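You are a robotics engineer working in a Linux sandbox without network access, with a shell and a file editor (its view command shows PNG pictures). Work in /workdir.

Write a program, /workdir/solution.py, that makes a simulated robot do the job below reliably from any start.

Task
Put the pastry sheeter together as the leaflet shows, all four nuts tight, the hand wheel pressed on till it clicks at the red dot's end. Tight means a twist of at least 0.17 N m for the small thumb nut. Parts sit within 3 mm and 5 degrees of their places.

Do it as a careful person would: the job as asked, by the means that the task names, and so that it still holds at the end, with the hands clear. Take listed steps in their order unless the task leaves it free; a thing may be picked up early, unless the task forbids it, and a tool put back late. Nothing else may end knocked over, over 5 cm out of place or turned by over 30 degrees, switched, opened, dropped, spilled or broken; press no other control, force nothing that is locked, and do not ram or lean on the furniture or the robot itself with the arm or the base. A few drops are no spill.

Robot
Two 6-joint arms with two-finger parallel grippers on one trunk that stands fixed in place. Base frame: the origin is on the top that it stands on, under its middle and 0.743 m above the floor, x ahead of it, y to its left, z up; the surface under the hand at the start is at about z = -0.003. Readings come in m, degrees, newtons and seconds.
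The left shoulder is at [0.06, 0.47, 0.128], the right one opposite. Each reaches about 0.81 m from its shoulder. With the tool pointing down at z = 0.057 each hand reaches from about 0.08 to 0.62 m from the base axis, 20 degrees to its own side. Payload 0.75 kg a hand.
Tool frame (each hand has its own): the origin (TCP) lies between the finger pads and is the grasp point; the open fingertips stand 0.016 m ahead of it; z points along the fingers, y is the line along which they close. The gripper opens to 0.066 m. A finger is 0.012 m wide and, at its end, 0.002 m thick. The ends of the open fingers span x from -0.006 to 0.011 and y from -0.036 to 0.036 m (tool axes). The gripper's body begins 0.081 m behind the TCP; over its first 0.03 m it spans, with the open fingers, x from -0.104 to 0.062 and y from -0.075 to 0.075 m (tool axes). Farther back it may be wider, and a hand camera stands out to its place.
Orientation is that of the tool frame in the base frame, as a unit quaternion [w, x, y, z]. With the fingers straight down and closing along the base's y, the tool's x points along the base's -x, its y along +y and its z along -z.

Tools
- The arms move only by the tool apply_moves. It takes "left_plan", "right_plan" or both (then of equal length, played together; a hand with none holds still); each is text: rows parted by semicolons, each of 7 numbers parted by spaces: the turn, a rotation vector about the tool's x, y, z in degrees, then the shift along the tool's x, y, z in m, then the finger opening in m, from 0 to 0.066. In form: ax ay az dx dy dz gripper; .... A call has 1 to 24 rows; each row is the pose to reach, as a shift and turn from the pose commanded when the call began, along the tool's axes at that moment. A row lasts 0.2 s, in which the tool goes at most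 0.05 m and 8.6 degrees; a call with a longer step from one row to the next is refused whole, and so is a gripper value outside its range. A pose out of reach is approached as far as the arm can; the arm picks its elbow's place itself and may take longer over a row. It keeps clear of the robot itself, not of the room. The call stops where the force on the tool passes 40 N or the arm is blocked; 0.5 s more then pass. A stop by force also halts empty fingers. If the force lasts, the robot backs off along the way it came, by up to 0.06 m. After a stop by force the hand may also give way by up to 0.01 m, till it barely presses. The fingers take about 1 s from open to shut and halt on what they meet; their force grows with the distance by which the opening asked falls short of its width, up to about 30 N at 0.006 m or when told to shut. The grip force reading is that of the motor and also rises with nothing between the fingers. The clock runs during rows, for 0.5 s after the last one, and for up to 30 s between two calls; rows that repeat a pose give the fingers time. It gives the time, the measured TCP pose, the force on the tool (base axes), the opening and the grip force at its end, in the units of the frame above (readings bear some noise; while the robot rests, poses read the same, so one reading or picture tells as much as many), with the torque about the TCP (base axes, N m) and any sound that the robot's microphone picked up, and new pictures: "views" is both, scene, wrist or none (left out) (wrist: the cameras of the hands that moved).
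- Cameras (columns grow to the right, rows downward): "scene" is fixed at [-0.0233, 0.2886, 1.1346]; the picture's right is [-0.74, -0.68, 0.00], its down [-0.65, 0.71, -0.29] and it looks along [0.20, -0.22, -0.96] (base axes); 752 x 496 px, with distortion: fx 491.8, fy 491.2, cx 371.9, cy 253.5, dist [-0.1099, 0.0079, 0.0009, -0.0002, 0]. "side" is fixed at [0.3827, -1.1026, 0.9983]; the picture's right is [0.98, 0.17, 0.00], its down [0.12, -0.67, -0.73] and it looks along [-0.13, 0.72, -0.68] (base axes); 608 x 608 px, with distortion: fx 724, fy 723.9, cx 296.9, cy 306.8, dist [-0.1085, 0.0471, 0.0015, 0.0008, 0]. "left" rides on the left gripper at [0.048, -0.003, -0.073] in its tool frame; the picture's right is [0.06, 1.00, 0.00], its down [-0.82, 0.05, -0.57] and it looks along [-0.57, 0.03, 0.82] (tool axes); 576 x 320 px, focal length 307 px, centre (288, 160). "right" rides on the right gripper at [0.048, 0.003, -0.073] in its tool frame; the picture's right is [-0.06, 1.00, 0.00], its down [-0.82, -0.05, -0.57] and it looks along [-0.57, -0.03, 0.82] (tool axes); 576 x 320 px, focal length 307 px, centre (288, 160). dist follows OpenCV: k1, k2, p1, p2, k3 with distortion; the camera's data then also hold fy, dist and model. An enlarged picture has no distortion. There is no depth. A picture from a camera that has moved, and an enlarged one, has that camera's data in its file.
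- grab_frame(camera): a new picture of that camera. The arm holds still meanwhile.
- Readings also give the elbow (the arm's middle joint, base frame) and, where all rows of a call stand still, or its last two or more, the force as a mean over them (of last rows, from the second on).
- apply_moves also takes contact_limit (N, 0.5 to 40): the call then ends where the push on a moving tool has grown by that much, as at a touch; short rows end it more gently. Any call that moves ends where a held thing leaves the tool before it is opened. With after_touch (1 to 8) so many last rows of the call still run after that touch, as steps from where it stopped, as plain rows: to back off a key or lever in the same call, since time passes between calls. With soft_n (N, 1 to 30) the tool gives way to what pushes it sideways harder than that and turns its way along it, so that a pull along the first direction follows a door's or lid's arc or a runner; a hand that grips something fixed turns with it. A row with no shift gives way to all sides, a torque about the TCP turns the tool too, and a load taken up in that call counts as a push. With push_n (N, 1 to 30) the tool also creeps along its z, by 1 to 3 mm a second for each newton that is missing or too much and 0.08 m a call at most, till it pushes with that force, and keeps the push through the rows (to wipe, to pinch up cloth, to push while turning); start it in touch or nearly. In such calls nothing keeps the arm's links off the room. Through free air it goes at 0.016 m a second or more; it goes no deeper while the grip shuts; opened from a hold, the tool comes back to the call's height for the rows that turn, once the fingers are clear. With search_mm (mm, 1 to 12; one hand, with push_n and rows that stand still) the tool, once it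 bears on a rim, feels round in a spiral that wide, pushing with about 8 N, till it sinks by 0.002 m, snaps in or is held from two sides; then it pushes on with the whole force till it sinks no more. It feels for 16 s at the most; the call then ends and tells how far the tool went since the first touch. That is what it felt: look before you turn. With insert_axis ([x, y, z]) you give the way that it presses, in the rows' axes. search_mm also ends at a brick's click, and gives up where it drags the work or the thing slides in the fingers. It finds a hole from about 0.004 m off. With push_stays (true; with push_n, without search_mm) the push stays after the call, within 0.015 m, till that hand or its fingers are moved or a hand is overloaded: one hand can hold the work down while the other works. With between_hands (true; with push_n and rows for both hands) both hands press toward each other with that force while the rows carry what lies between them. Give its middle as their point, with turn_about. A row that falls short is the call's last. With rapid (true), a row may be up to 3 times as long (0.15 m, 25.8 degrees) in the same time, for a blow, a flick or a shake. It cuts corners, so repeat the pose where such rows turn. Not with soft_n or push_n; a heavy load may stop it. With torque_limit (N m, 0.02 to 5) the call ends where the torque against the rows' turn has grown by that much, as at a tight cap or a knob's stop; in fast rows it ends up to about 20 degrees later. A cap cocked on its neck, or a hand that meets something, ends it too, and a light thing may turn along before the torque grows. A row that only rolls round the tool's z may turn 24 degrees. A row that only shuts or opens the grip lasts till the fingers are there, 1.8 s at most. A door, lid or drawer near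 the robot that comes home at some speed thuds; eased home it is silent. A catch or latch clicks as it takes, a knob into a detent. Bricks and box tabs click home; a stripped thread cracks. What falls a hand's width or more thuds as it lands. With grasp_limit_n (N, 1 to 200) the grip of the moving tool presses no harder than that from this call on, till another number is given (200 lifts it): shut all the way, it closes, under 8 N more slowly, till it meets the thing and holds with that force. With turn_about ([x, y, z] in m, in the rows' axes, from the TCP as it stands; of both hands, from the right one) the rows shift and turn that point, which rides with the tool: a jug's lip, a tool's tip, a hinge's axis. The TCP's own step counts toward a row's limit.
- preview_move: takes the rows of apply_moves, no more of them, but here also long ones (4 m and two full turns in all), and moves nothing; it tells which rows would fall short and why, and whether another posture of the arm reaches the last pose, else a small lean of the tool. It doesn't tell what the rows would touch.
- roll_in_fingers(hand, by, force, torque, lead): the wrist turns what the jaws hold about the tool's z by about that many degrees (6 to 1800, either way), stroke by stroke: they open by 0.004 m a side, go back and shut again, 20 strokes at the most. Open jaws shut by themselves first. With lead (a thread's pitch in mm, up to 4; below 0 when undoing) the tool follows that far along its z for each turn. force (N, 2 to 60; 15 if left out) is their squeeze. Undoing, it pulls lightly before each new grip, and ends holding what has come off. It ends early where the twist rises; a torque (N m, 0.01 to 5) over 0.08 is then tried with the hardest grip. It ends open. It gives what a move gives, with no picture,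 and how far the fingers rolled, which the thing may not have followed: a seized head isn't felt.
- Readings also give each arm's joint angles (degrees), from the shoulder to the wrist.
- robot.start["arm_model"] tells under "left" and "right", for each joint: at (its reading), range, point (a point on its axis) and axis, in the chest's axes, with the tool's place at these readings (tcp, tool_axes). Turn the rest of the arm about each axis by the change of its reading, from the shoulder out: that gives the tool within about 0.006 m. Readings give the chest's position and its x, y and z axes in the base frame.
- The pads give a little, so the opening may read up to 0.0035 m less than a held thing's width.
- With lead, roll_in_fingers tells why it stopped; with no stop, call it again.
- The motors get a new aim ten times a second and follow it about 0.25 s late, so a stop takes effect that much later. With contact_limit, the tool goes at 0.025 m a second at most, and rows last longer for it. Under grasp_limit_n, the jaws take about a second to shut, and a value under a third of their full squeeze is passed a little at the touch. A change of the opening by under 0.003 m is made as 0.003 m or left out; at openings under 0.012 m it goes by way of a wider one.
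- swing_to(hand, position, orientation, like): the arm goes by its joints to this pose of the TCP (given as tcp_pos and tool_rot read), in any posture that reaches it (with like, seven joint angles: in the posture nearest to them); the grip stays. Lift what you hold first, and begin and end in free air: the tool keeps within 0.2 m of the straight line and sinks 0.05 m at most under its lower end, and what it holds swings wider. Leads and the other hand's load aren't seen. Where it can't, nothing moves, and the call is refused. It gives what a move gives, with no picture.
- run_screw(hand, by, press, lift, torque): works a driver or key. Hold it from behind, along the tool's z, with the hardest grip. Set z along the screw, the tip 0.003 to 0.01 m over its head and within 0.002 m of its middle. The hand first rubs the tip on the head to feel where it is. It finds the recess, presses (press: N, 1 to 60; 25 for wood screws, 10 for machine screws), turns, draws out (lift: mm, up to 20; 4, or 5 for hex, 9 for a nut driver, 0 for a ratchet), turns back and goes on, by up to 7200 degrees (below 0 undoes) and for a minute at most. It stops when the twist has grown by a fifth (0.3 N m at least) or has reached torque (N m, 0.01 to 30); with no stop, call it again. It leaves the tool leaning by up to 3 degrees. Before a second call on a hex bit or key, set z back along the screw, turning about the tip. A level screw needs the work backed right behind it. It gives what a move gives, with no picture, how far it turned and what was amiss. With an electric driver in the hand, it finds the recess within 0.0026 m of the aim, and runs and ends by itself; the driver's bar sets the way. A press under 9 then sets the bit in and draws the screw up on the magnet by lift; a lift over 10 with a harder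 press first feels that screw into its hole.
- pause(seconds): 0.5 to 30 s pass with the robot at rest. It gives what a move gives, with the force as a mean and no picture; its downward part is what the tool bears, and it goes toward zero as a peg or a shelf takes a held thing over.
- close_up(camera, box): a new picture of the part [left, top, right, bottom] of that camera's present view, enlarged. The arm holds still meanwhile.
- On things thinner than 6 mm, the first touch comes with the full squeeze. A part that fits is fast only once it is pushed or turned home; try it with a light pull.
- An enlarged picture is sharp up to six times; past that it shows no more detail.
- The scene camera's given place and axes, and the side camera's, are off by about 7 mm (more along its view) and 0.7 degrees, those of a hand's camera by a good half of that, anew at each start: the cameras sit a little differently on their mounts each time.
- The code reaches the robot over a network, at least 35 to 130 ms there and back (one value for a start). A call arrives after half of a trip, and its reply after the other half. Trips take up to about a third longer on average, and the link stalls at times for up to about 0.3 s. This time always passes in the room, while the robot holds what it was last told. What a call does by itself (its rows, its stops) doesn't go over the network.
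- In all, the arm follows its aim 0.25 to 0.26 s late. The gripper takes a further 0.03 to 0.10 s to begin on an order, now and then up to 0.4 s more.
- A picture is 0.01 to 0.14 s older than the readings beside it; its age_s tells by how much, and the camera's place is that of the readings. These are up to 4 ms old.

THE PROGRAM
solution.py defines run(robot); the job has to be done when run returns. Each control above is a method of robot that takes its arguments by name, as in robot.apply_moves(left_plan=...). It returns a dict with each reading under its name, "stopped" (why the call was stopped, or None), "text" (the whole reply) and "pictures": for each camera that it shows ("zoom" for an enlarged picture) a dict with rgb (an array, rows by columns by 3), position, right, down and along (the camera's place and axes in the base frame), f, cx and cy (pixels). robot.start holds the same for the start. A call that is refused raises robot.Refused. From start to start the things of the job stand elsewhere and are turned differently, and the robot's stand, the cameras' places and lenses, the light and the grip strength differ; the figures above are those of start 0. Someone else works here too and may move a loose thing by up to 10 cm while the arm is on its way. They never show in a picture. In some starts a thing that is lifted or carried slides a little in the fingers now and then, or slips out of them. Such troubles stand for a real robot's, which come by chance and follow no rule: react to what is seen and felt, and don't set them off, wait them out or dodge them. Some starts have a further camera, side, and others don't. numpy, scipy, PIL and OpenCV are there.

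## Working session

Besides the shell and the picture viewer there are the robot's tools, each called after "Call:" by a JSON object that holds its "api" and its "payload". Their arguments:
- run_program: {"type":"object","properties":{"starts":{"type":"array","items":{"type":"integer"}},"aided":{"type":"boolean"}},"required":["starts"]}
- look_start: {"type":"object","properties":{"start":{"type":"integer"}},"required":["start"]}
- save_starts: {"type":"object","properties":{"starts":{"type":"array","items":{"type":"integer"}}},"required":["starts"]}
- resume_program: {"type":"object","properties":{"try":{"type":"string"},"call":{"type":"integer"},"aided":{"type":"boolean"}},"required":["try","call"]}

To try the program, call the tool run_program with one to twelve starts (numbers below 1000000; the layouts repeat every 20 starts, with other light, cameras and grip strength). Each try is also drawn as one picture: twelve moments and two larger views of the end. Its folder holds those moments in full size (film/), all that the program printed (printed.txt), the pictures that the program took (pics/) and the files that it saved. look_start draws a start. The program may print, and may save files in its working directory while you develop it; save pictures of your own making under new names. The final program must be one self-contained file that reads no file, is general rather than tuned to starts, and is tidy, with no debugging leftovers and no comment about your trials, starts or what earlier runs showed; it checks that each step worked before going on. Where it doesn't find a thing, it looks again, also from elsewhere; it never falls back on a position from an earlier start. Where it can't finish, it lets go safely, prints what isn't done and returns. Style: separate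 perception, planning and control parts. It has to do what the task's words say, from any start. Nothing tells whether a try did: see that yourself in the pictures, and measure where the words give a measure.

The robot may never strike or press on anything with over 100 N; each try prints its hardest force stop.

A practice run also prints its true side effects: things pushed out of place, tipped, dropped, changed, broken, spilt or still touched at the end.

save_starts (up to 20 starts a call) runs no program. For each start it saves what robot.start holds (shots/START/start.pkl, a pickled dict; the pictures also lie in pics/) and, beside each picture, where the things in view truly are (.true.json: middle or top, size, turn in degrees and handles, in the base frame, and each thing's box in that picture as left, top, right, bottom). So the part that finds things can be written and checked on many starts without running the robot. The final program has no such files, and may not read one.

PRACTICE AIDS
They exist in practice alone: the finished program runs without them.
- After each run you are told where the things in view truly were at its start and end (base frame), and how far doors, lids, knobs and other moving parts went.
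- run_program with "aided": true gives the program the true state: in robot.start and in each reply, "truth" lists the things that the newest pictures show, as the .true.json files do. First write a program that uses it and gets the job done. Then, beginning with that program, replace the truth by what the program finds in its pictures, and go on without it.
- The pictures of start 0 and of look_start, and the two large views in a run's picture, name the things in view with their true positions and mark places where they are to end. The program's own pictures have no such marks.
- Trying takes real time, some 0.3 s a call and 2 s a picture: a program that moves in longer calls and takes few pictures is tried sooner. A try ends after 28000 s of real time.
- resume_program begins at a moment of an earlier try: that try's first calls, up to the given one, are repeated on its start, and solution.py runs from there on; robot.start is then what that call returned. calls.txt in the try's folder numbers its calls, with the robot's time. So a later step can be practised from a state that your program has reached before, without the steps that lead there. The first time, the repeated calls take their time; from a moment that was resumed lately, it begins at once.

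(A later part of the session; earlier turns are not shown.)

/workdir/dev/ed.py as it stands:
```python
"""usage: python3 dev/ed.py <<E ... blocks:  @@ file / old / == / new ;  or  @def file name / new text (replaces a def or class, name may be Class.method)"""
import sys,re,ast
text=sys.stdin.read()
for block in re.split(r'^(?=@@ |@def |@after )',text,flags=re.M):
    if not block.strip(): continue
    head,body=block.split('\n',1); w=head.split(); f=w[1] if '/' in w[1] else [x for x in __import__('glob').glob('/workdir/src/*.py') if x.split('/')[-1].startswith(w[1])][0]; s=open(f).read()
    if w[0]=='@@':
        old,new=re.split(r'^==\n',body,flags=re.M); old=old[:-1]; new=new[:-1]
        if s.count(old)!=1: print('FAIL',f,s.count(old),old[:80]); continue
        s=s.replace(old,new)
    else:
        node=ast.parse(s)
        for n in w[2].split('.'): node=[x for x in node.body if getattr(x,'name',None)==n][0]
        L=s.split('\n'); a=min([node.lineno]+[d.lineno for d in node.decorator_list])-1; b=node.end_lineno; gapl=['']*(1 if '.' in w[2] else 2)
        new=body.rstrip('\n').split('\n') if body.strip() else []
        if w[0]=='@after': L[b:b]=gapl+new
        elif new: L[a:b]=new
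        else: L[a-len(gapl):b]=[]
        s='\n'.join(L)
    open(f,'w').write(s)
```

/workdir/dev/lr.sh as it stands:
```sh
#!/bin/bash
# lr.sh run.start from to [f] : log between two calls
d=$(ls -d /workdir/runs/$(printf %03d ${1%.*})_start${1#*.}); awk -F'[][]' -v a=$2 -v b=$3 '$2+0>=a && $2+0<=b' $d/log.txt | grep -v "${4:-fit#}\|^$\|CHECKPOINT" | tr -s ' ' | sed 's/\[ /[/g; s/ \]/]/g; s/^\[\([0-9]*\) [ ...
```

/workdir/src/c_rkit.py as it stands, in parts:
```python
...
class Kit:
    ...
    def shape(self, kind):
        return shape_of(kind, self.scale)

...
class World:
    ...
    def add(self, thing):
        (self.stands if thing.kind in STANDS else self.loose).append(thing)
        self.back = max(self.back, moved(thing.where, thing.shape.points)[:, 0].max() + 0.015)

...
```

Call:
{"api": "run_program", "payload": {"starts": [28,29,30,31,32,33,34,35], "aided": true}}

```text
start 28: the program ran to its end; ended at 2394 s after 1555 calls; force stops 0; side effects: none; picture: runs/044_start28/film.png
truly, at the start (base frame, m): sheeter frame middle [0.371, -0.029, 0.063], turned -13.0 degrees; flour pan middle [0.373, 0.246, 0.003], turned -61.0 degrees; brass bearing middle [0.19, -0.52, 0.006], turned -58.0 degrees; brass bearing middle [0.394, -0.279, 0.006], turned -30.0 degrees; blue gap block middle [0.139, -0.157, 0.016], turned 169.0 degrees; blue gap block middle [0.024, -0.086, 0.016], turned 11.0 degrees; black bearing middle [0.249, -0.163, 0.009], turned -142.0 degrees; black bearing middle [0.426, -0.21, 0.009], turned -9.0 degrees; steel drive roller middle [0.155, 0.233, 0.021], turned 169.0 degrees; white upper roller middle [0.226, 0.23, 0.021], turned 169.0 degrees; clamp bar middle [0.288, -0.315, 0.001], turned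 -72.0 degrees; feed board middle [0.563, 0.269, 0.022], turned 36.0 degrees; clamp bar middle [0.484, -0.467, 0.001], turned 116.0 degrees; feed board middle [0.402, 0.427, 0.022], turned -56.0 degrees; finger guard middle [0.185, -0.035, 0.021], turned -93.0 degrees; small thumb nut middle [0.378, -0.212, 0.005], turned -100.0 degrees
truly, at the end (base frame, m): sheeter frame middle [0.371, -0.029, 0.063], turned -13.0 degrees; flour pan middle [0.371, -0.028, 0.017], turned -13.0 degrees; brass bearing middle [0.285, -0.01, 0.036], turned -13.0 degrees; brass bearing middle [0.456, -0.049, 0.036], turned -13.0 degrees; blue gap block middle [0.457, -0.049, 0.066], turned 167.0 degrees; blue gap block middle [0.285, -0.01, 0.066], turned 167.0 degrees; black bearing middle [0.285, -0.009, 0.098], turned -13.0 degrees; black bearing middle [0.456, -0.049, 0.098], turned -13.0 degrees; steel drive roller middle [0.38, -0.031, 0.045], turned 77.0 degrees; white upper roller middle [0.372, -0.03, 0.085], turned -103.0 degrees; clamp bar middle [0.456, -0.048, 0.117], turned 168.0 degrees; feed board middle [0.381, 0.02, 0.037], turned -13.0 degrees; clamp bar middle [0.285, -0.01, 0.117], turned 167.0 degrees; feed board middle [0.359, -0.077, 0.037], turned 167.0 degrees; finger guard middle [0.364, -0.061, 0.093], turned -13.0 degrees; small thumb nut middle [0.292, 0.017, 0.13], turned 23.0 degrees
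Not done: a wheel is not fast.

start 29: the program ran to its end; ended at 759 s after 525 calls; force stops 0; side effects: none; picture: runs/044_start29/film.png
truly, at the start (base frame, m): sheeter frame middle [0.359, -0.01, 0.061], turned 7.0 degrees; flour pan middle [0.389, 0.402, -0.002], turned -65.0 degrees; brass bearing middle [0.266, -0.273, 0.001], turned -178.0 degrees; brass bearing middle [0.066, -0.159, 0.001], turned -79.0 degrees; blue gap block middle [0.334, -0.477, 0.012], turned 175.0 degrees; blue gap block middle [0.279, -0.359, 0.012], turned -23.0 degrees; black bearing middle [0.143, -0.095, 0.005], turned 149.0 degrees; black bearing middle [0.268, -0.159, 0.005], turned 150.0 degrees; steel drive roller middle [0.196, 0.267, 0.017], turned -142.0 degrees; white upper roller middle [0.247, 0.321, 0.017], turned -142.0 degrees; clamp bar middle [0.155, -0.223, -0.003], turned 52.0 degrees; feed board middle [0.484, 0.229, 0.018], turned -169.0 degrees; clamp bar middle [0.358, -0.181, -0.003], turned -59.0 degrees; feed board middle [0.534, 0.421, 0.018], turned 171.0 degrees; finger guard middle [0.183, 0.05, 0.017], turned -71.0 degrees; small thumb nut middle [0.439, -0.237, 0.0], turned -60.0 degrees
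truly, at the end (base frame, m): sheeter frame middle [0.359, -0.01, 0.061], turned 7.0 degrees; flour pan middle [0.36, -0.011, 0.014], turned -173.0 degrees; brass bearing middle [0.266, -0.273, 0.001], turned -178.0 degrees; brass bearing middle [0.066, -0.159, 0.001], turned -79.0 degrees; blue gap block middle [0.334, -0.477, 0.012], turned 175.0 degrees; blue gap block middle [0.279, -0.359, 0.012], turned -23.0 degrees; black bearing middle [0.143, -0.095, 0.005], turned 149.0 degrees; black bearing middle [0.268, -0.159, 0.005], turned 150.0 degrees; steel drive roller middle [0.196, 0.267, 0.017], turned -142.0 degrees; white upper roller middle [0.247, 0.321, 0.017], turned -142.0 degrees; clamp bar middle [0.155, -0.223, -0.003], turned 52.0 degrees; feed board middle [0.484, 0.229, 0.018], turned -169.0 degrees; clamp bar middle [0.358, -0.181, -0.003], turned -59.0 degrees; feed board middle [0.534, 0.421, 0.018], turned 171.0 degrees; finger guard middle [0.183, 0.05, 0.017], turned -71.0 degrees; small thumb nut middle [0.439, -0.237, 0.0], turned -60.0 degrees
Stopped early: no pan could be brought to its place.
Not done: 1 x pan not fitted; 2 x brass bearing not fitted; 1 x steel roller not fitted; 2 x blue block not fitted; 1 x white roller not fitted; 2 x black bearing not fitted; 2 x board not fitted; 1 x guard not fitted; 2 x bar not fitted; 4 x nut not fitted; 1 x wheel not fitted.

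start 30: the program ran to its end; ended at 2762 s after 1634 calls; force stops 0; side effects: none; picture: runs/044_start30/film.png
truly, at the start (base frame, m): sheeter frame middle [0.331, -0.027, 0.069], turned -93.0 degrees; flour pan middle [0.538, 0.158, 0.006], turned -155.0 degrees; brass bearing middle [0.358, -0.428, 0.009], turned 16.0 degrees; brass bearing middle [0.463, 0.06, 0.009], turned -108.0 degrees; blue gap block middle [0.265, -0.259, 0.02], turned 168.0 degrees; blue gap block middle [0.445, -0.318, 0.02], turned -76.0 degrees; black bearing middle [0.135, -0.167, 0.012], turned -60.0 degrees; black bearing middle [0.502, -0.43, 0.012], turned -74.0 degrees; steel drive roller middle [0.195, 0.235, 0.025], turned 3.0 degrees; white upper roller middle [0.271, 0.25, 0.025], turned -177.0 degrees; clamp bar middle [-0.007, -0.238, 0.005], turned -82.0 degrees; feed board middle [0.641, 0.327, 0.026], turned 79.0 degrees; clamp bar middle [0.085, -0.287, 0.005], turned -159.0 degrees; feed board middle [0.516, 0.393, 0.026], turned 115.0 degrees; finger guard middle [0.148, -0.011, 0.025], turned -74.0 degrees; small thumb nut middle [0.171, -0.35, 0.008], turned 163.0 degrees
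truly, at the end (base frame, m): sheeter frame middle [0.331, -0.027, 0.069], turned -93.0 degrees; flour pan middle [0.33, -0.028, 0.022], turned 87.0 degrees; brass bearing middle [0.327, -0.12, 0.042], turned 87.0 degrees; brass bearing middle [0.336, 0.065, 0.042], turned 87.0 degrees; blue gap block middle [0.327, -0.119, 0.072], turned 87.0 degrees; blue gap block middle [0.336, 0.065, 0.072], turned 87.0 degrees; black bearing middle [0.336, 0.064, 0.106], turned 87.0 degrees; black bearing middle [0.326, -0.119, 0.106], turned 88.0 degrees; steel drive roller middle [0.331, -0.037, 0.051], turned 177.0 degrees; white upper roller middle [0.331, -0.028, 0.093], turned -3.0 degrees; clamp bar middle [0.335, 0.065, 0.126], turned 87.0 degrees; feed board middle [0.279, -0.026, 0.042], turned -93.0 degrees; clamp bar middle [0.326, -0.12, 0.126], turned 87.0 degrees; feed board middle [0.384, -0.03, 0.042], turned -93.0 degrees; finger guard middle [0.298, -0.026, 0.101], turned 87.0 degrees; small thumb nut middle [0.355, -0.121, 0.14], turned -52.0 degrees
The sheeter is put together.

start 31: the program ran to its end; ended at 1076 s after 897 calls; force stops 0; side effects: none; picture: runs/044_start31/film.png
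truly, at the start (base frame, m): sheeter frame middle [0.336, -0.028, 0.052], turned 171.0 degrees; flour pan middle [0.35, 0.391, -0.004], turned -19.0 degrees; brass bearing middle [0.235, -0.141, -0.001], turned 164.0 degrees; brass bearing middle [0.403, -0.179, -0.001], turned 147.0 degrees; blue gap block middle [0.12, -0.197, 0.009], turned 7.0 degrees; blue gap block middle [0.44, -0.341, 0.009], turned 55.0 degrees; black bearing middle [0.321, -0.33, 0.002], turned -158.0 degrees; black bearing middle [0.187, -0.154, 0.002], turned -170.0 degrees; steel drive roller middle [0.145, 0.286, 0.013], turned 177.0 degrees; white upper roller middle [0.21, 0.292, 0.013], turned 177.0 degrees; clamp bar middle [0.065, -0.083, -0.005], turned 25.0 degrees; feed board middle [0.359, 0.149, 0.014], turned -151.0 degrees; clamp bar middle [0.071, -0.256, -0.005], turned 104.0 degrees; feed board middle [0.482, 0.355, 0.014], turned 74.0 degrees; finger guard middle [0.166, 0.084, 0.013], turned -76.0 degrees; small thumb nut middle [0.318, -0.218, -0.002], turned 21.0 degrees
truly, at the end (base frame, m): sheeter frame middle [0.336, -0.028, 0.052], turned 171.0 degrees; flour pan middle [0.336, -0.029, 0.01], turned -9.0 degrees; brass bearing middle [0.415, -0.04, 0.027], turned 172.0 degrees; brass bearing middle [0.256, -0.015, 0.027], turned 171.0 degrees; blue gap block middle [0.416, -0.041, 0.054], turned -9.0 degrees; blue gap block middle [0.256, -0.015, 0.054], turned 171.0 degrees; black bearing middle [0.256, -0.015, 0.084], turned -8.0 degrees; black bearing middle [0.415, -0.041, 0.084], turned 171.0 degrees; steel drive roller middle [0.326, -0.026, 0.035], turned -99.0 degrees; white upper roller middle [0.336, -0.028, 0.072], turned 81.0 degrees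; clamp bar middle [0.064, -0.085, -0.005], turned 9.0 degrees; feed board middle [0.344, 0.018, 0.027], turned 171.0 degrees; clamp bar middle [0.415, -0.04, 0.101], turned -9.0 degrees; feed board middle [0.329, -0.074, 0.027], turned -9.0 degrees; finger guard middle [0.34, 0.001, 0.079], turned 171.0 degrees; small thumb nut middle [0.318, -0.218, -0.002], turned 21.0 degrees
Stopped early: no bar could be brought to its place.
Not done: 1 x bar not fitted; 4 x nut not fitted; 1 x wheel not fitted.

start 32: the program ran to its end; ended at 1183 s after 974 calls; force stops 0; side effects: none; picture: runs/044_start32/film.png
truly, at the start (base frame, m): sheeter frame middle [0.372, 0.032, 0.057], turned -90.0 degrees; flour pan middle [0.341, 0.281, 0.003], turned -104.0 degrees; brass bearing middle [0.397, -0.394, 0.005], turned -106.0 degrees; brass bearing middle [0.169, -0.122, 0.005], turned 27.0 degrees; blue gap block middle [0.224, -0.185, 0.015], turned 83.0 degrees; blue gap block middle [0.33, -0.563, 0.015], turned 149.0 degrees; black bearing middle [0.249, -0.1, 0.008], turned 148.0 degrees; black bearing middle [0.344, -0.413, 0.008], turned 1.0 degrees; steel drive roller middle [0.135, 0.247, 0.019], turned 174.0 degrees; white upper roller middle [0.196, 0.251, 0.019], turned -6.0 degrees; clamp bar middle [0.305, -0.203, 0.002], turned -17.0 degrees; feed board middle [0.568, 0.15, 0.02], turned 60.0 degrees; clamp bar middle [0.074, -0.295, 0.002], turned -67.0 degrees; feed board middle [0.653, 0.276, 0.02], turned 166.0 degrees; finger guard middle [0.212, 0.029, 0.019], turned -115.0 degrees; small thumb nut middle [0.367, -0.198, 0.005], turned 132.0 degrees
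truly, at the end (base frame, m): sheeter frame middle [0.372, 0.032, 0.057], turned -90.0 degrees; flour pan middle [0.373, 0.033, 0.016], turned 91.0 degrees; brass bearing middle [0.373, 0.112, 0.033], turned 90.0 degrees; brass bearing middle [0.373, -0.047, 0.033], turned 90.0 degrees; blue gap block middle [0.372, 0.112, 0.06], turned 90.0 degrees; black bearing middle [0.373, -0.046, 0.089], turned 90.0 degrees; black bearing middle [0.372, 0.112, 0.089], turned -90.0 degrees; steel drive roller middle [0.373, 0.022, 0.041], turned -180.0 degrees; white upper roller middle [0.372, 0.033, 0.078], turned 0.0 degrees; clamp bar middle [0.305, -0.203, 0.002], turned -17.0 degrees; feed board middle [0.56, 0.154, 0.02], turned 70.0 degrees; clamp bar middle [0.074, -0.295, 0.002], turned -67.0 degrees; feed board middle [0.418, 0.033, 0.033], turned 90.0 degrees; finger guard middle [0.212, 0.029, 0.019], turned -115.0 degrees; small thumb nut middle [0.367, -0.198, 0.005], turned 132.0 degrees; small thumb nut middle [0.345, -0.291, 0.005], turned 145.0 degrees

start 33: the program ran to its end; ended at 3446 s after 2303 calls; force stops 0; side effects: sh wheel is still touched; picture: runs/044_start33/film.png
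truly, at the start (base frame, m): sheeter frame middle [0.338, -0.029, 0.069], turned 9.0 degrees; flour pan middle [0.44, 0.35, 0.007], turned -138.0 degrees; brass bearing middle [0.116, 0.098, 0.01], turned -113.0 degrees; brass bearing middle [0.157, -0.251, 0.01], turned -158.0 degrees; blue gap block middle [0.053, -0.313, 0.021], turned -108.0 degrees; blue gap block middle [0.212, -0.199, 0.021], turned 89.0 degrees; black bearing middle [0.433, -0.47, 0.013], turned -124.0 degrees; black bearing middle [0.163, -0.315, 0.013], turned -111.0 degrees; steel drive roller middle [0.153, 0.261, 0.026], turned 164.0 degrees; white upper roller middle [0.226, 0.252, 0.026], turned 164.0 degrees; clamp bar middle [0.083, -0.055, 0.005], turned -179.0 degrees; feed board middle [0.471, 0.167, 0.027], turned 148.0 degrees; clamp bar middle [0.393, -0.239, 0.005], turned -150.0 degrees; feed board middle [0.615, 0.232, 0.027], turned -76.0 degrees; finger guard middle [0.169, -0.008, 0.025], turned -104.0 degrees; small thumb nut middle [0.219, -0.31, 0.009], turned -137.0 degrees
truly, at the end (base frame, m): sheeter frame middle [0.339, -0.029, 0.069], turned 9.0 degrees; flour pan middle [0.339, -0.028, 0.022], turned 9.0 degrees; brass bearing middle [0.429, -0.015, 0.042], turned 9.0 degrees; brass bearing middle [0.248, -0.043, 0.042], turned 9.0 degrees; blue gap block middle [0.248, -0.043, 0.072], turned -171.0 degrees; blue gap block middle [0.429, -0.015, 0.072], turned -171.0 degrees; black bearing middle [0.429, -0.015, 0.106], turned -171.0 degrees; black bearing middle [0.248, -0.043, 0.106], turned -171.0 degrees; steel drive roller middle [0.348, -0.027, 0.051], turned 99.0 degrees; white upper roller middle [0.339, -0.029, 0.093], turned -81.0 degrees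; clamp bar middle [0.249, -0.044, 0.126], turned -171.0 degrees; feed board middle [0.331, 0.023, 0.042], turned 9.0 degrees; clamp bar middle [0.429, -0.015, 0.126], turned -171.0 degrees; feed board middle [0.347, -0.08, 0.042], turned -171.0 degrees; finger guard middle [0.343, -0.062, 0.1], turned 9.0 degrees; small thumb nut middle [0.244, -0.015, 0.14], turned 149.0 degrees

start 34: the program ran to its end; ended at 1229 s after 938 calls; force stops 0; side effects: none; picture: runs/044_start34/film.png
truly, at the start (base frame, m): sheeter frame middle [0.372, 0.023, 0.054], turned -7.0 degrees; flour pan middle [0.509, 0.231, -0.003], turned 118.0 degrees; brass bearing middle [0.156, -0.001, -0.001], turned 32.0 degrees; brass bearing middle [0.316, -0.451, -0.001], turned -83.0 degrees; blue gap block middle [0.153, -0.145, 0.01], turned 112.0 degrees; blue gap block middle [0.18, -0.071, 0.01], turned -79.0 degrees; black bearing middle [0.115, -0.204, 0.003], turned 86.0 degrees; black bearing middle [0.256, -0.397, 0.003], turned 46.0 degrees; steel drive roller middle [0.27, 0.314, 0.014], turned -178.0 degrees; white upper roller middle [0.336, 0.326, 0.014], turned -178.0 degrees; clamp bar middle [0.299, -0.151, -0.004], turned 51.0 degrees; feed board middle [0.649, 0.183, 0.015], turned -99.0 degrees; clamp bar middle [0.5, -0.41, -0.004], turned -103.0 degrees; feed board middle [0.576, 0.395, 0.015], turned -96.0 degrees; finger guard middle [0.221, 0.079, 0.014], turned -89.0 degrees; small thumb nut middle [0.395, -0.156, -0.001], turned 170.0 degrees
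truly, at the end (base frame, m): sheeter frame middle [0.372, 0.023, 0.054], turned -7.0 degrees; flour pan middle [0.372, 0.024, 0.011], turned -7.0 degrees; brass bearing middle [0.289, 0.033, 0.029], turned 173.0 degrees; brass bearing middle [0.454, 0.013, 0.029], turned -6.0 degrees; blue gap block middle [0.29, 0.033, 0.056], turned 173.0 degrees; blue gap block middle [0.454, 0.013, 0.056], turned 173.0 degrees; black bearing middle [0.453, 0.013, 0.087], turned -7.0 degrees; black bearing middle [0.289, 0.033, 0.087], turned 173.0 degrees; steel drive roller middle [0.38, 0.022, 0.037], turned -97.0 degrees; white upper roller middle [0.372, 0.023, 0.075], turned -97.0 degrees; clamp bar middle [0.299, -0.151, -0.004], turned 51.0 degrees; feed board middle [0.649, 0.183, 0.015], turned -99.0 degrees; clamp bar middle [0.5, -0.41, -0.004], turned -103.0 degrees; feed board middle [0.365, -0.024, 0.029], turned 173.0 degrees; finger guard middle [0.221, 0.079, 0.014], turned -89.0 degrees; small thumb nut middle [0.395, -0.156, -0.001], turned 170.0 degrees
Stopped early: no board could be brought to its place.
Not done: 1 x board not fitted; 1 x guard not fitted; 2 x bar not fitted; 4 x nut not fitted; 1 x wheel not fitted.

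start 35: the program ran to its end; ended at 2392 s after 1477 calls; force stops 0; side effects: none; picture: runs/044_start35/film.png
truly, at the start (base frame, m): sheeter frame middle [0.318, -0.037, 0.06], turned 87.0 degrees; flour pan middle [0.536, 0.316, 0.001], turned -22.0 degrees; brass bearing middle [0.36, -0.21, 0.003], turned 7.0 degrees; brass bearing middle [0.223, -0.178, 0.003], turned -10.0 degrees; blue gap block middle [0.102, -0.208, 0.014], turned 100.0 degrees; blue gap block middle [0.158, -0.234, 0.014], turned 56.0 degrees; black bearing middle [0.275, -0.33, 0.007], turned 98.0 degrees; black bearing middle [0.376, -0.348, 0.007], turned -161.0 degrees; steel drive roller middle [0.332, 0.276, 0.018], turned 165.0 degrees; white upper roller middle [0.401, 0.267, 0.019], turned 165.0 degrees; clamp bar middle [0.081, -0.341, -0.001], turned -67.0 degrees; feed board middle [0.533, 0.179, 0.02], turned -133.0 degrees; clamp bar middle [0.466, -0.422, -0.001], turned -176.0 degrees; feed board middle [0.448, 0.43, 0.02], turned 175.0 degrees; finger guard middle [0.183, 0.045, 0.018], turned -76.0 degrees; small thumb nut middle [0.2, -0.281, 0.002], turned 171.0 degrees
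truly, at the end (base frame, m): sheeter frame middle [0.318, -0.037, 0.06], turned 87.0 degrees; flour pan middle [0.317, -0.036, 0.015], turned -93.0 degrees; brass bearing middle [0.323, 0.05, 0.034], turned 87.0 degrees; brass bearing middle [0.313, -0.124, 0.034], turned 87.0 degrees; blue gap block middle [0.313, -0.124, 0.063], turned -93.0 degrees; blue gap block middle [0.323, 0.049, 0.063], turned 87.0 degrees; black bearing middle [0.323, 0.049, 0.095], turned -93.0 degrees; black bearing middle [0.313, -0.124, 0.095], turned -93.0 degrees; steel drive roller middle [0.319, -0.025, 0.042], turned -3.0 degrees; white upper roller middle [0.318, -0.037, 0.082], turned -3.0 degrees; clamp bar middle [0.313, -0.123, 0.113], turned 88.0 degrees; feed board middle [0.269, -0.035, 0.034], turned -93.0 degrees; clamp bar middle [0.324, 0.049, 0.113], turned -93.0 degrees; feed board middle [0.368, -0.04, 0.034], turned 87.0 degrees; finger guard middle [0.349, -0.04, 0.089], turned -93.0 degrees; small thumb nut middle [0.286, -0.122, 0.126], turned -13.0 degrees
The sheeter is put together.
```

```bash
cd /workdir; sort -k3 -n /tmp/mem.txt | grep : | head -2; python3 dev/ed.py <<'E'
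@@ dev/sm.py
    print(d.split('_')[1],' '.join(out))
==
    seen=set(); o2=[]
    for o in out:
        k=re.sub(r'^<\d+','',o)
        o2.append(o[:14]+'>' if o[0]=='<' and k in seen else o); seen.add(k)
    print(d.split('_')[1],' '.join(o for o in o2 if len(sys.argv)>2 or not re.fullmatch(r'[a-z]{3}[LR](2\d|30)?:[1-7]',o)))
E
python3 dev/sm.py 44; ls runs/044_start30 | head -20; cat runs/044_start30/printed.txt | tail -3 | cut -c1-300
```

```text
11:39 2280 1704
11:41 2243 1741
start28 braR:8 T braR:10 bluR:9 bluL:9 blaR:11 T wheR30:13!e2t0@1475 <1482 hand does not get to where it should press> <1500 hand doe> <1523 hand doe> <1544 hand doe>
start29 panL:4!e3t1@185 <222 pan does not sit as it should> <519 no pan could be brought to its place>
start30 T braL:10 braR:9 T bluL:9 bluR:8!e2t1@496 T T T T T T nutL:8 nutR:12 nutR:8
start31 T braR:11 braR:9 bluR:10 bluR:9 <625 board has slipped out of fingers> H <797 bar has slipped out of fingers> <892 no bar could be brought to its place>
start32 <158 pan has slipped out of fingers> braR:13 <299 hand does not get to brass bearing> T braL:9 T bluL:10 T <735 hand does not get to board> <807 board has slipped out of fingers> <836 hand does> <856 hand does> <871 hand does> <886 hand does> <905 hand does> <924 hand does> <942 hand does> <957 hand does> <974 hand does> RuntimeError: too many setbacks
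start33 <152 pan is not where it was> T <194 OOR> <195 OOR>> <196 OOR>> <197 OOR>> <198 OOR>> T braL30:9 braR:10 T bluL30:10 T bluR:10 blaR23:8 T H guaR23:11 nutR30:10 nutR:9 <1518 arm was stopped on its way> <1540 frame is nowhere to be seen> <1558 frame is> <1582 frame is not where it was> wheR30:14!e2t0@1785 <1800 wheel is not in its place> <1895 wheel is not where it was> <2006 wheel is> <2134 hand does not get to wheel> <2157 hand doe> <2180 hand doe> H <2231 fingers did not close on wheel as they should> H <2253 fingers > H <2279 hand doe> H <2303 fingers > RuntimeError: too many setbacks
start34 <198 brass bearing is not where it was> <229 brass bearing has slipped out of fingers> T <279 OOR> <279 arm was stopped on its way> <300 OOR>> <300 arm was s> <337 brass bea> T <388 OOR>> <390 OOR>> <392 OOR>> <394 OOR>> <396 OOR>> <398 OOR>> <399 hand does not get to brass bearing> <400 OOR>> braL22:11 T T braL:8 bluL30:10 bluR:8 blaR:8 T <933 no board could be brought to its place>
start35 panL:4!e3t1@192 T braL:9 braR:9 T bluL:9 bluR:8 T T T barR38:4 T nutL:8 H
calls.txt
end.pkl
end_scene.jpg
end_side.jpg
film
film.png
fits.pkl
log.txt
pics
printed.txt
solution.py
states.pkl
The sheeter is put together.
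```

```bash
cd /workdir; python3 -c "
import cv2,numpy as np
ims=[cv2.imread(f'runs/044_start{s}/end_{c}.jpg') for s in (30,35,28) for c in ('scene','side')]
ims=[cv2.resize(i,(int(i.shape[1]*330/i.shape[0]),330)) for i in ims if i is not None]
cv2.imwrite('dev/m.png',np.hstack(ims[:4]))
"; dev/lr.sh 44.29 170 225 | cut -c1-200; dev/lr.sh 44.35 180 200 | cut -c1-200
```

```text
172 z=147 err [-.3 .4 .1 -.9 .6 -.9] F [-3 6 -3] slip [-.5 1.4 4.4] T[.2 -.3 .5 -.1]
175 z=62 err [0 -0 -.7 -0 .5 -2.8] F [0 1 0] slip [-.4 1.5 4.4] T[.4 -.3 1 .7]
178 z=19 err [-.1 .2 -.1 .7 -.5 1.1] F [-2 4 -1] slip [-.4 1.3 4.3] T[.2 -.6 .2 .1]
181 z=13 err [.5 -.1 .1 .5 -.4 .4] F [1 0 4] slip [-.4 1.2 4.5] T[.3 -.6 .4 -.1]
185 SEATED pan [-.1 -.3 -.2 3.2 .1 -1.3] s=.54 ok=0 T[.9 -1.1 .8 0]
190 RELOOK pan [-2.4 -.1 -.1 3.5 -1.9 .1]
198 PRESSED right 1N clicks 0 F [0 1 1]
204 RELOOK pan [-4.2 -.9 -.5 3.4 -3.4 2]
216 PRESSED right 0N clicks 0 F [2 3 0]
222 RELOOK pan [-6.8 .3 -0 .7 -1.8 -.5]
222 SETBACK the pan does not sit as it should
222 PLAN None 2.1s
182 z=58 err [.4 -.1 .2 1.1 .3 .3] F [-1 0 0] slip [-.8 -4.2 4.5] T[.4 .7 .5 -.2]
185 z=18 err [.3 .3 .2 .3 -0 -.6] F [0 0 0] slip [-.6 -4.4 4.6] T[-.4 1 .8 -.2]
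188 z=12 err [.5 .2 .3 1.5 -.1 -.4] F [-1 3 3] slip [-.7 -4.4 4.7] T[-.6 1.2 .6 -.3]
192 SEATED pan [-.5 -.7 -1.1 -2.7 -1.9 .9] s=.44 ok=0 T[.9 1.1 .3 0]
197 RELOOK pan [2.6 -2.9 179.6 1.3 1 -.4]
198 PLAN pick up: brass bearing right lean 0 drop 0 span 0 at [.36 -.21 -0] 1.8s
```

View /workdir/dev/m.png

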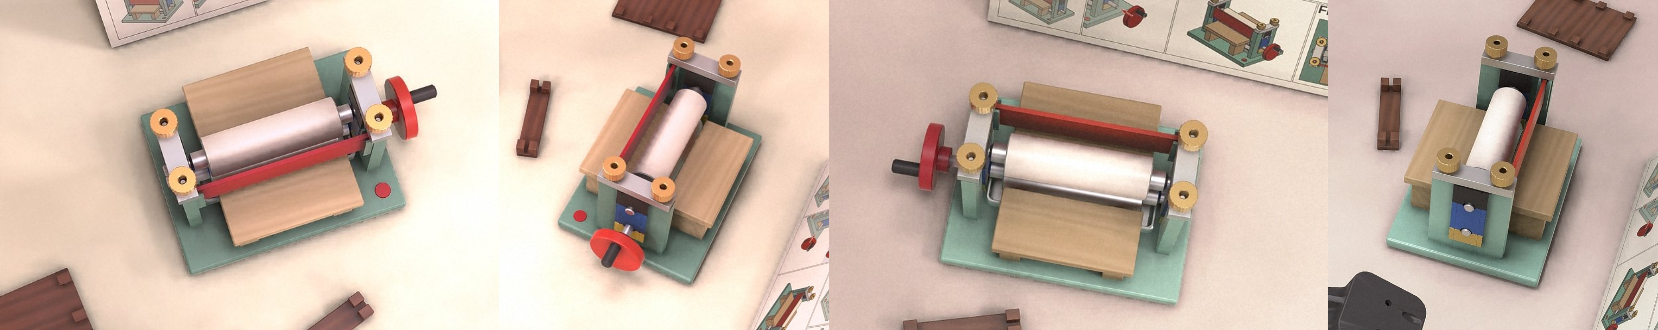

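```bash
cd /workdir; head -12 dev/vf.py | cut -c1-220; grep "fit#" runs/044_start29/log.txt | grep -E "^\[(181|185|190|204|222) " | grep pan | cut -c1-110;  grep "fit#" runs/044_start35/log.txt | grep -E "^\[(192|197) " | cut -c1-110
```

```text
"""vf.py run n[p|r] ... : montage of fits (p: prior, r: raw) -> dev/m.png"""
exec(open('/workdir/dev/lib.py').read())
ims=[]
for a in sys.argv[1:]:
    if ':' in a: F=fits_of(a[:-1]); continue
    r=thaw(F[int(a.rstrip('prw'))]); p=r['pics'][-1 if 'w' in a else 0]
    im=np.ascontiguousarray(overlay(p,[] if 'r' in a else [(r['members'],r['prior' if 'p' in a else 'where'])],r['screens'])[::-1,::-1])
    if im.shape[1]!=1152: im=cv2.resize(im,None,fx=640/im.shape[0],fy=640/im.shape[0],interpolation=cv2.INTER_AREA)
    cv2.putText(im,f"{a} {r['score']:.2f}",(8,34),0,1.1,(255,255,0),2); ims.append(im)
n=len(ims); mont(ims,'/workdir/dev/m.png',1 if n==1 else 2 if n<=4 else 3,0,.85 if n==1 else .6 if n<=4 else .45)
[181 261s]    fit#142 pan s=0.50/0.51 n=175 st=2.2 [ 1.09  0.11  0.07  0.25  0.69 -1.44]
[181 261s]    fit#143 pan s=0.55/0.40 n=199 st=0.4 [ 0.04  0.1  -0.06  0.13  0.04 -0.19]
[181 261s]    fit#144 pan s=0.56/0.40 n=198 st=0.4 [-0.33  0.14 -0.19  0.25  0.07 -0.32]
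[181 261s]    fit#145 pan s=0.49/0.51 n=175 st=0.9 [ 0.61 -0.05  0.1   0.08  0.77 -1.23]
[181 261s]    fit#146 pan s=0.50/0.51 n=175 st=0.6 [ 0.46  0.16 -0.02  0.26  0.92 -1.52]
[185 265s]    fit#147 pan s=0.52/0.40 n=156 st=3.5 [-0.15 -0.32 -0.24  3.19  2.72 -4.17]
[185 265s]    fit#148 pan s=0.54/0.47 n=237 st=3.4 [-1.75 -0.24 -0.15  1.71 -4.48 -2.08]
[190 272s]    fit#150 pan s=0.46/0.32 n=266 st=1.5 [-2.28  0.21  0.18  0.39 -3.67  3.49]
[190 272s]    fit#151 pan s=0.49/0.52 n=178 st=2.3 [ 1.21  0.19  0.16  1.06  4.41 -6.91]
[190 272s]    fit#152 pan s=0.53/0.41 n=273 st=2.0 [-2.6   1.27  1.1  -0.43 -4.73 -1.23]
[190 272s]    fit#153 pan s=0.53/0.41 n=273 st=3.4 [-2.66  1.3   1.13 -0.36 -4.88 -7.02]
[204 289s]    fit#157 pan s=0.43/0.44 n=224 st=1.3 [-1.86 -0.81 -0.43 -0.01 -2.35  3.31]
[204 289s]    fit#158 pan s=0.43/0.44 n=224 st=1.4 [-1.91 -0.81 -0.43  0.04 -2.43  3.49]
[204 289s]    fit#159 pan s=0.47/0.40 n=221 st=0.7 [-1.17  0.16  0.1   0.21 -1.71  0.74]
[204 289s]    fit#160 pan s=0.42/0.28 n=219 st=3.1 [-4.21  1.71  1.39  2.89 -3.22 -6.09]
[222 311s]    fit#164 pan s=0.51/0.63 n=244 st=1.7 [-2.6   1.14  0.51 -2.45  1.85 -2.94]
[222 311s]    fit#165 pan s=0.56/0.66 n=204 st=2.2 [-6.02  0.95  0.67 -4.3   1.12  0.02]
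[222 311s]    fit#166 pan s=0.53/0.63 n=192 st=3.6 [-6.12  1.09  0.68 -4.18  1.71 -7.58]
[222 311s]    fit#167 pan s=0.49/0.54 n=232 st=3.6 [-6.1   9.07  0.13 -2.24  3.07 -5.55]
[192 300s]    fit#153 pan s=0.43/0.44 n=183 st=3.2 [-0.58 -0.78 -1.13 -3.29 -0.73 -0.05]
[192 300s]    fit#154 pan s=0.44/0.39 n=237 st=2.8 [-0.43 -0.74 -0.22 -0.93 -2.02 -4.53]
[197 306s]    fit#156 pan s=0.51/0.56 n=195 st=1.3 [-1.29 -0.97  0.71  2.62  1.35 -3.03]
[197 306s]    fit#157 pan s=0.51/0.56 n=194 st=1.2 [-1.26 -1.01  0.69  2.69  1.37 -2.28]
[197 306s]    fit#158 pan s=0.50/0.52 n=195 st=2.7 [-2.35 -2.23  0.29 -0.5   0.87 -7.66]
[197 306s]    fit#159 pan s=0.54/0.52 n=219 st=3.0 [-0.05  1.71  1.45 -2.64 -1.35 -7.2 ]
```

```bash
cd /workdir; python3 dev/vf.py 44.29: 147p 147 165 44.35: 153p
```

```text
(no output)
```

View /workdir/dev/m.png

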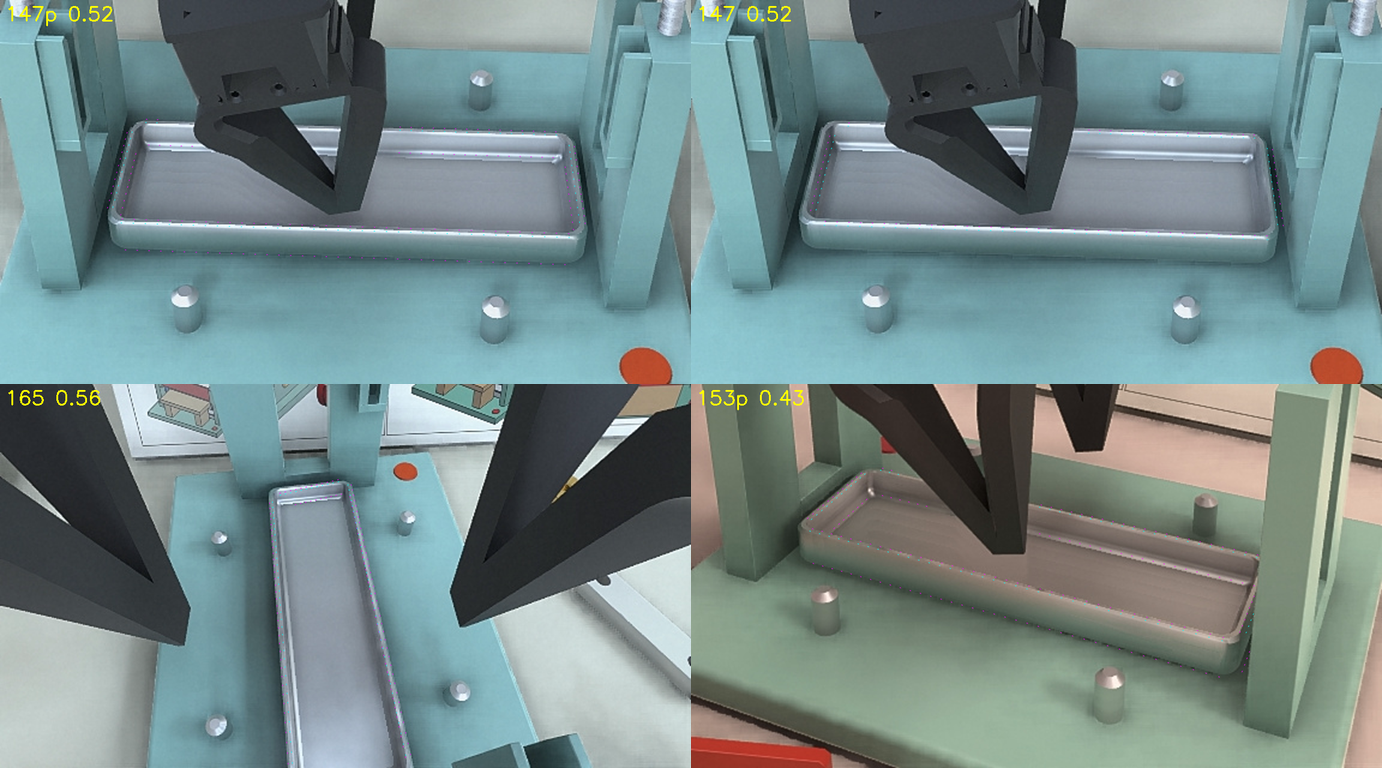

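```bash
cd /workdir; dev/lr.sh 44.31 778 895 | cut -c1-170 | head -20; echo; dev/lr.sh 44.32 808 857 xxx | grep -v "frame\|s=0.[0-2]" | cut -c1-150 | tail -12; echo;  dev/lr.sh 44.33 186 199 | cut -c1-330 | head -4; dev/lr.sh 44.34 255 280 | cut -c1-330 | tail -5
```

```text
778 z=71 err [-.1 .1 -.3 -.6 -.4 -.2] F [0 -1 1] slip [-.5 .3 -.8] T[1.1 -.5 .9 .3]
782 SEATED guard [-.3 .1 -.4 -.9 .6 .2] s=.43 ok=1 T[.6 -.9 .7 0]
783 PLAN pick up: bar right lean 15 drop 0 span 0 at [.07 -.08 -.01] .5s
797 > apply_moves stopped in row 5 (right hand): the held thing left the tool; the commanded pose is now the measured one
797 SETBACK the bar has slipped out of the fingers
816 IDENT bar [520 157] face 1 [516 154] T[413.1 299.9 -3.5 8.6]
816 PLAN pick up: bar right lean 15 drop 0 span 0 at [.07 -.25 -.01] .3s
829 PICKED bar w=16.0/17.0 off [-.3 -1.6 -0 .2 -0 .8]
829 PLAN seat: bar right lean 15 drop 4 span 0 at [-.08 0 .1] .0s
835 WATCH from [36 -140 181]
840 z=138 err [-.5 .2 -.1 0 .1 .2] F [-3 -5 -2] slip [.2 .5 -.5] T[.4 -1.6 1.3 .1]
843 z=123 err [.2 .1 .2 -.7 .6 -1.9] F [0 0 1] slip [.3 .6 -.6] T[.9 -1.1 1.5 -.2]
846 z=123 err [-0 0 -.1 -.8 -.1 -.2] F [1 0 -3] slip [.4 .7 -.6] T[.2 -1.6 1.8 .1]
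849 z=116 err [-.3 .2 0 -1.1 0 3.3] F [2 1 6] slip [.5 .8 -.7] T[.5 -1.7 1.3 -0]
852 z=112 err [-.1 .5 -.1 -.7 1.1 .9] F [2 1 1] slip [.5 .8 -1.4] T[-.3 -.8 1.4 .1]
855 z=108 err [.2 -.2 0 0 .3 -.4] F [-3 -4 -2] slip [.8 1 -1.7] T[.2 -.8 1.9 -0]
859 SEATED bar [.6 -.6 -.3 0 -.1 -.3] s=.79 ok=1 T[.3 -.5 .5 0]
860 PLAN None .5s
875 IDENT bar [521 157] face 1 [522 151] T[79.1 198.4 102.5 -8]
875 PLAN None .5s

836 fit#760 board s=.70/.77 n=132 st=1.7 [1.11 .22 .46 .23 .04 -.6]
836 SETBACK the hand does not get to the board
839 PLAN pick up: board left lean 5 drop 0 span 0 at [.58 .14 .02] .8s
842 fit#761 board s=.77/.84 n=200 st=1.8 [1.17 .36 .34 .07 .34 -.63]
844 fit#762 board s=.76/.83 n=202 st=1.7 [1.1 .31 .4 .05 .1 -.8]
846 fit#763 board s=.72/.78 n=146 st=1.9 [1.15 .34 .47 -.11 .19 -1.02]
848 fit#764 board s=.71/.72 n=166 st=1.8 [1.15 .33 .44 .19 .34 -.62]
850 fit#765 board s=.72/.82 n=133 st=1.7 [1.13 .25 .36 .11 .04 -.52]
852 fit#766 board s=.70/.80 n=134 st=1.7 [1.1 .28 .42 .13 .18 -.5]
854 fit#767 board s=.70/.78 n=140 st=1.8 [1.16 .21 .38 .1 .32 -.67]
856 fit#768 board s=.71/.80 n=136 st=1.8 [1.15 .3 .4 .36 .32 -.32]
856 SETBACK the hand does not get to the board

189 PICKED pan w=48.8/49.4 off [-.4 -.2 -.2 -1.9 .1 1.7]
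189 PLAN set down: pan left lean 15 drop 0 span 0 at [.04 -.16 -0] 1.3s
194 > apply_moves left hand out of reach, approached as far as the arm can: row 1 (row 1: the arm would meet the robot's body; short by .007 m and 1.0 degrees)
195 > apply_moves left hand out of reach, approached as far as the arm can: row 1 (row 1: the arm would meet the robot's body; short by .025 m and 2.0 degrees)
266 PICKED brass bearing w=18.4/18.5 off [.1 0 .2 -.2 0 .4]
266 PLAN set down: brass bearing right lean 0 drop 0 span 0 at [.11 -.12 -.01] .8s
274 PLAN pick up: brass bearing left lean 30 drop 0 span 0 at [.11 -.12 -.01] 4.1s
279 > apply_moves left hand out of reach, approached as far as the arm can: row 1 (row 1: the arm would meet the robot's body; short by .005 m and .0 degrees)
279 SETBACK the arm was stopped on its way
```

```bash
cd /workdir; grep -E "^ *(194|195) " runs/044_start33/calls.txt | cut -c1-250; grep -h "robot's body" runs/*/log.txt | wc -l; grep -c "robot's body" runs/*/log.txt | grep -v ":0"; grep "fit#" runs/044_start31/log.txt | grep -E "^\[81[0-9] " | cut -c1-70 | tail -4;  grep "fit#" runs/044_start34/log.txt | grep -E "^\[(38[0-9]|39[0-9]) " | cut -c1-70 | tail -1; grep "fit#" runs/044_start33/log.txt | grep -E "^\[(19[0-9]) " | cut -c1-70 | tail -1; dev/lr.sh 44.34 375 401 | cut -c1-200 | sed 's/hand out of reach, approached as far as the arm can//'; sed -n 1,68p src/c_qarm.py
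```

```text
194 298.2 s apply_moves
195 298.9 s apply_moves
18
runs/038_start20/log.txt:4
runs/044_start33/log.txt:5
runs/044_start34/log.txt:9
[816 989s]    fit#781 bar s=0.26/0.21 n=131 st=1.7 [ 0.14  0.34 -0.66 
[816 989s]    fit#782 bar s=0.22/0.21 n=177 st=2.8 [-1.3  -0.08  0.11 
[816 989s]    fit#783 bar s=0.11/0.05 n=172 st=0.7 [-0.26  0.13  0.15 
[816 989s]    fit#784 bar s=0.22/0.22 n=175 st=2.8 [-1.4  -0.05  0.06 
[399 566s]    fit#221 brass bearing s=0.64/0.68 n=248 st=2.6 [-0.11 -0
[193 297s]    fit#123 pan s=0.57/0.55 n=220 st=1.8 [ 0.03 -0.35  0.55 
378 PLAN pick up: brass bearing left lean 30 drop 0 span 0 at [.07 -.15 -.01] 4.0s
384 > apply_moves the left forearm leant on something, up to 5 N
386 > apply_moves the left forearm leant on something, up to 4 N
388 > apply_moves left : row 3 (row 3: the arm would meet the robot's body; short by .005 m and .0 degrees) | the left 
390 > apply_moves left : row 1 (row 1: the arm would meet the robot's body; short by .018 m and 2.0 degrees) | the left
392 > apply_moves left : row 1 (row 1: the arm would meet the robot's body; short by .012 m and .0 degrees) | the left 
394 > apply_moves left : row 1 (row 1: the arm would meet the robot's body; short by .012 m and .0 degrees) | the left 
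396 > apply_moves left : row 1 (row 1: the arm would meet the robot's body; short by .012 m and .0 degrees) | the left 
398 > apply_moves left : row 1 (row 1: the arm would meet the robot's body; short by .012 m and .0 degrees) | the left 
399 SETBACK the hand does not get to the brass bearing
400 > apply_moves left : row 1 (row 1: the arm would meet the robot's body; short by .008 m and 1.0 degrees) | the left
401 > apply_moves the left forearm leant on something, up to 4 N
# =============================================================================
# The arms' kinematics; joint angles are in degrees
# =============================================================================

SHOULDER = {"left": np.array([0.06, 0.47, 0.128]), "right": np.array([0.06, -0.47, 0.128])}
MIRROR = {"left": -1, "right": 1}
LINKS = np.array([(0, 0, 0), (0, 0, 0), (0.05955, 0, 0.3), (0, 0, 0.2), (0, 0, 0.1), (0, 0, 0.1998)])
UPPER_ARM, FOREARM, WRIST_TO_TOOL = np.linalg.norm(LINKS[2]), 0.3, LINKS[5, 2]
LOWEST = np.array([-175, -104, 2, -175, -105, -175])
HIGHEST = np.array([175, 70, 178, 175, 126, 175])
MASSES = [(0, (0, 0, 0)), (0.8, (0.02, 0, 0.2)), (0.32, (0, 0, 0.1)), (0.41, (0, 0, 0.05)),
          (0.12, (0, 0, 0.05)), (0.8, (0.01, 0, -0.1))]
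FINGERTIP = np.array([2.3, 0, 16]) * MM
GAZE = np.array([-0.55, 0, 0.835])      # of a hand's camera
FINGER_CORNERS = FINGERTIP + np.outer(SIDES, 5 * MM * EX)


def link_poses(hand, joints):
    poses, T = [], shift(SHOULDER[hand])
    for index, (link, angle) in enumerate(zip(LINKS, joints)):
        c, s = math.cos(angle * DEG), math.sin(angle * DEG)
        if index in (0, 3, 5):
            s *= MIRROR[hand]
            T = T @ pose(((c, -s, 0), (s, c, 0), (0, 0, 1)), link)
        else:
            T = T @ pose(((c, 0, s), (0, 1, 0), (-s, 0, c)), link)
        poses.append(T)
    return poses


def forward(hand, joints):
    return link_poses(hand, joints)[-1]


def wrist_of(hand, tool):
    """Where the wrist lies from the shoulder."""
    return tool[..., :3, 3] - WRIST_TO_TOOL * tool[..., :3, 2] - SHOULDER[hand]


def joints_for(hand, tool):
    """The angles for a tool pose, or for many, with the elbow up; out of reach the arm is straight."""
    x, y, z = wrist_of(hand, tool).T
    far = np.sqrt(x * x + y * y + z * z)
    waist, lean = np.arctan2(y, x), np.arctan2(np.hypot(x, y), z)
    upper, fore = (np.arccos(np.clip((a * a + far * far - b * b) / (2 * a * far), -1, 1))
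                   for a, b in ((UPPER_ARM, FOREARM), (FOREARM, UPPER_ARM)))
    shoulder, slope = lean - upper - math.atan2(LINKS[2, 0], LINKS[2, 2]), lean + fore
    cw, sw, cs, ss = np.cos(waist), np.sin(waist), np.cos(slope), np.sin(slope)
    ahead, left, up = tool.T[:3, :3].swapaxes(0, 1)
    out, side = cw * ahead + sw * left, cw * left - sw * ahead
    under, along, mirror = cs * out - ss * up, ss * out + cs * up, MIRROR[hand]
    return np.array([mirror * waist, shoulder, slope - shoulder, mirror * np.arctan2(side[2], under[2]),
                     np.arccos(np.clip(along[2], -1, 1)), mirror * np.arctan2(along[1], -along[0])]).T / DEG


def joint_axes(hand, poses):
    return np.array([MIRROR[hand] * T[:3, 2] if index in (0, 3, 5) else T[:3, 1]
                     for index, T in enumerate(poses)])


def gravity_torques(hand, joints):
    poses = link_poses(hand, joints)
    masses = np.array([mass for mass, _ in MASSES])
    centres = np.array([moved(T, centre) for T, (_, centre) in zip(poses, MASSES)])
    levers = [masses[index:] @ (centres[index:] - T[:3, 3]) for index, T in enumerate(poses)]
    return (np.cross(levers, -9.81 * EZ) * joint_axes(hand, poses)).sum(1)
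```

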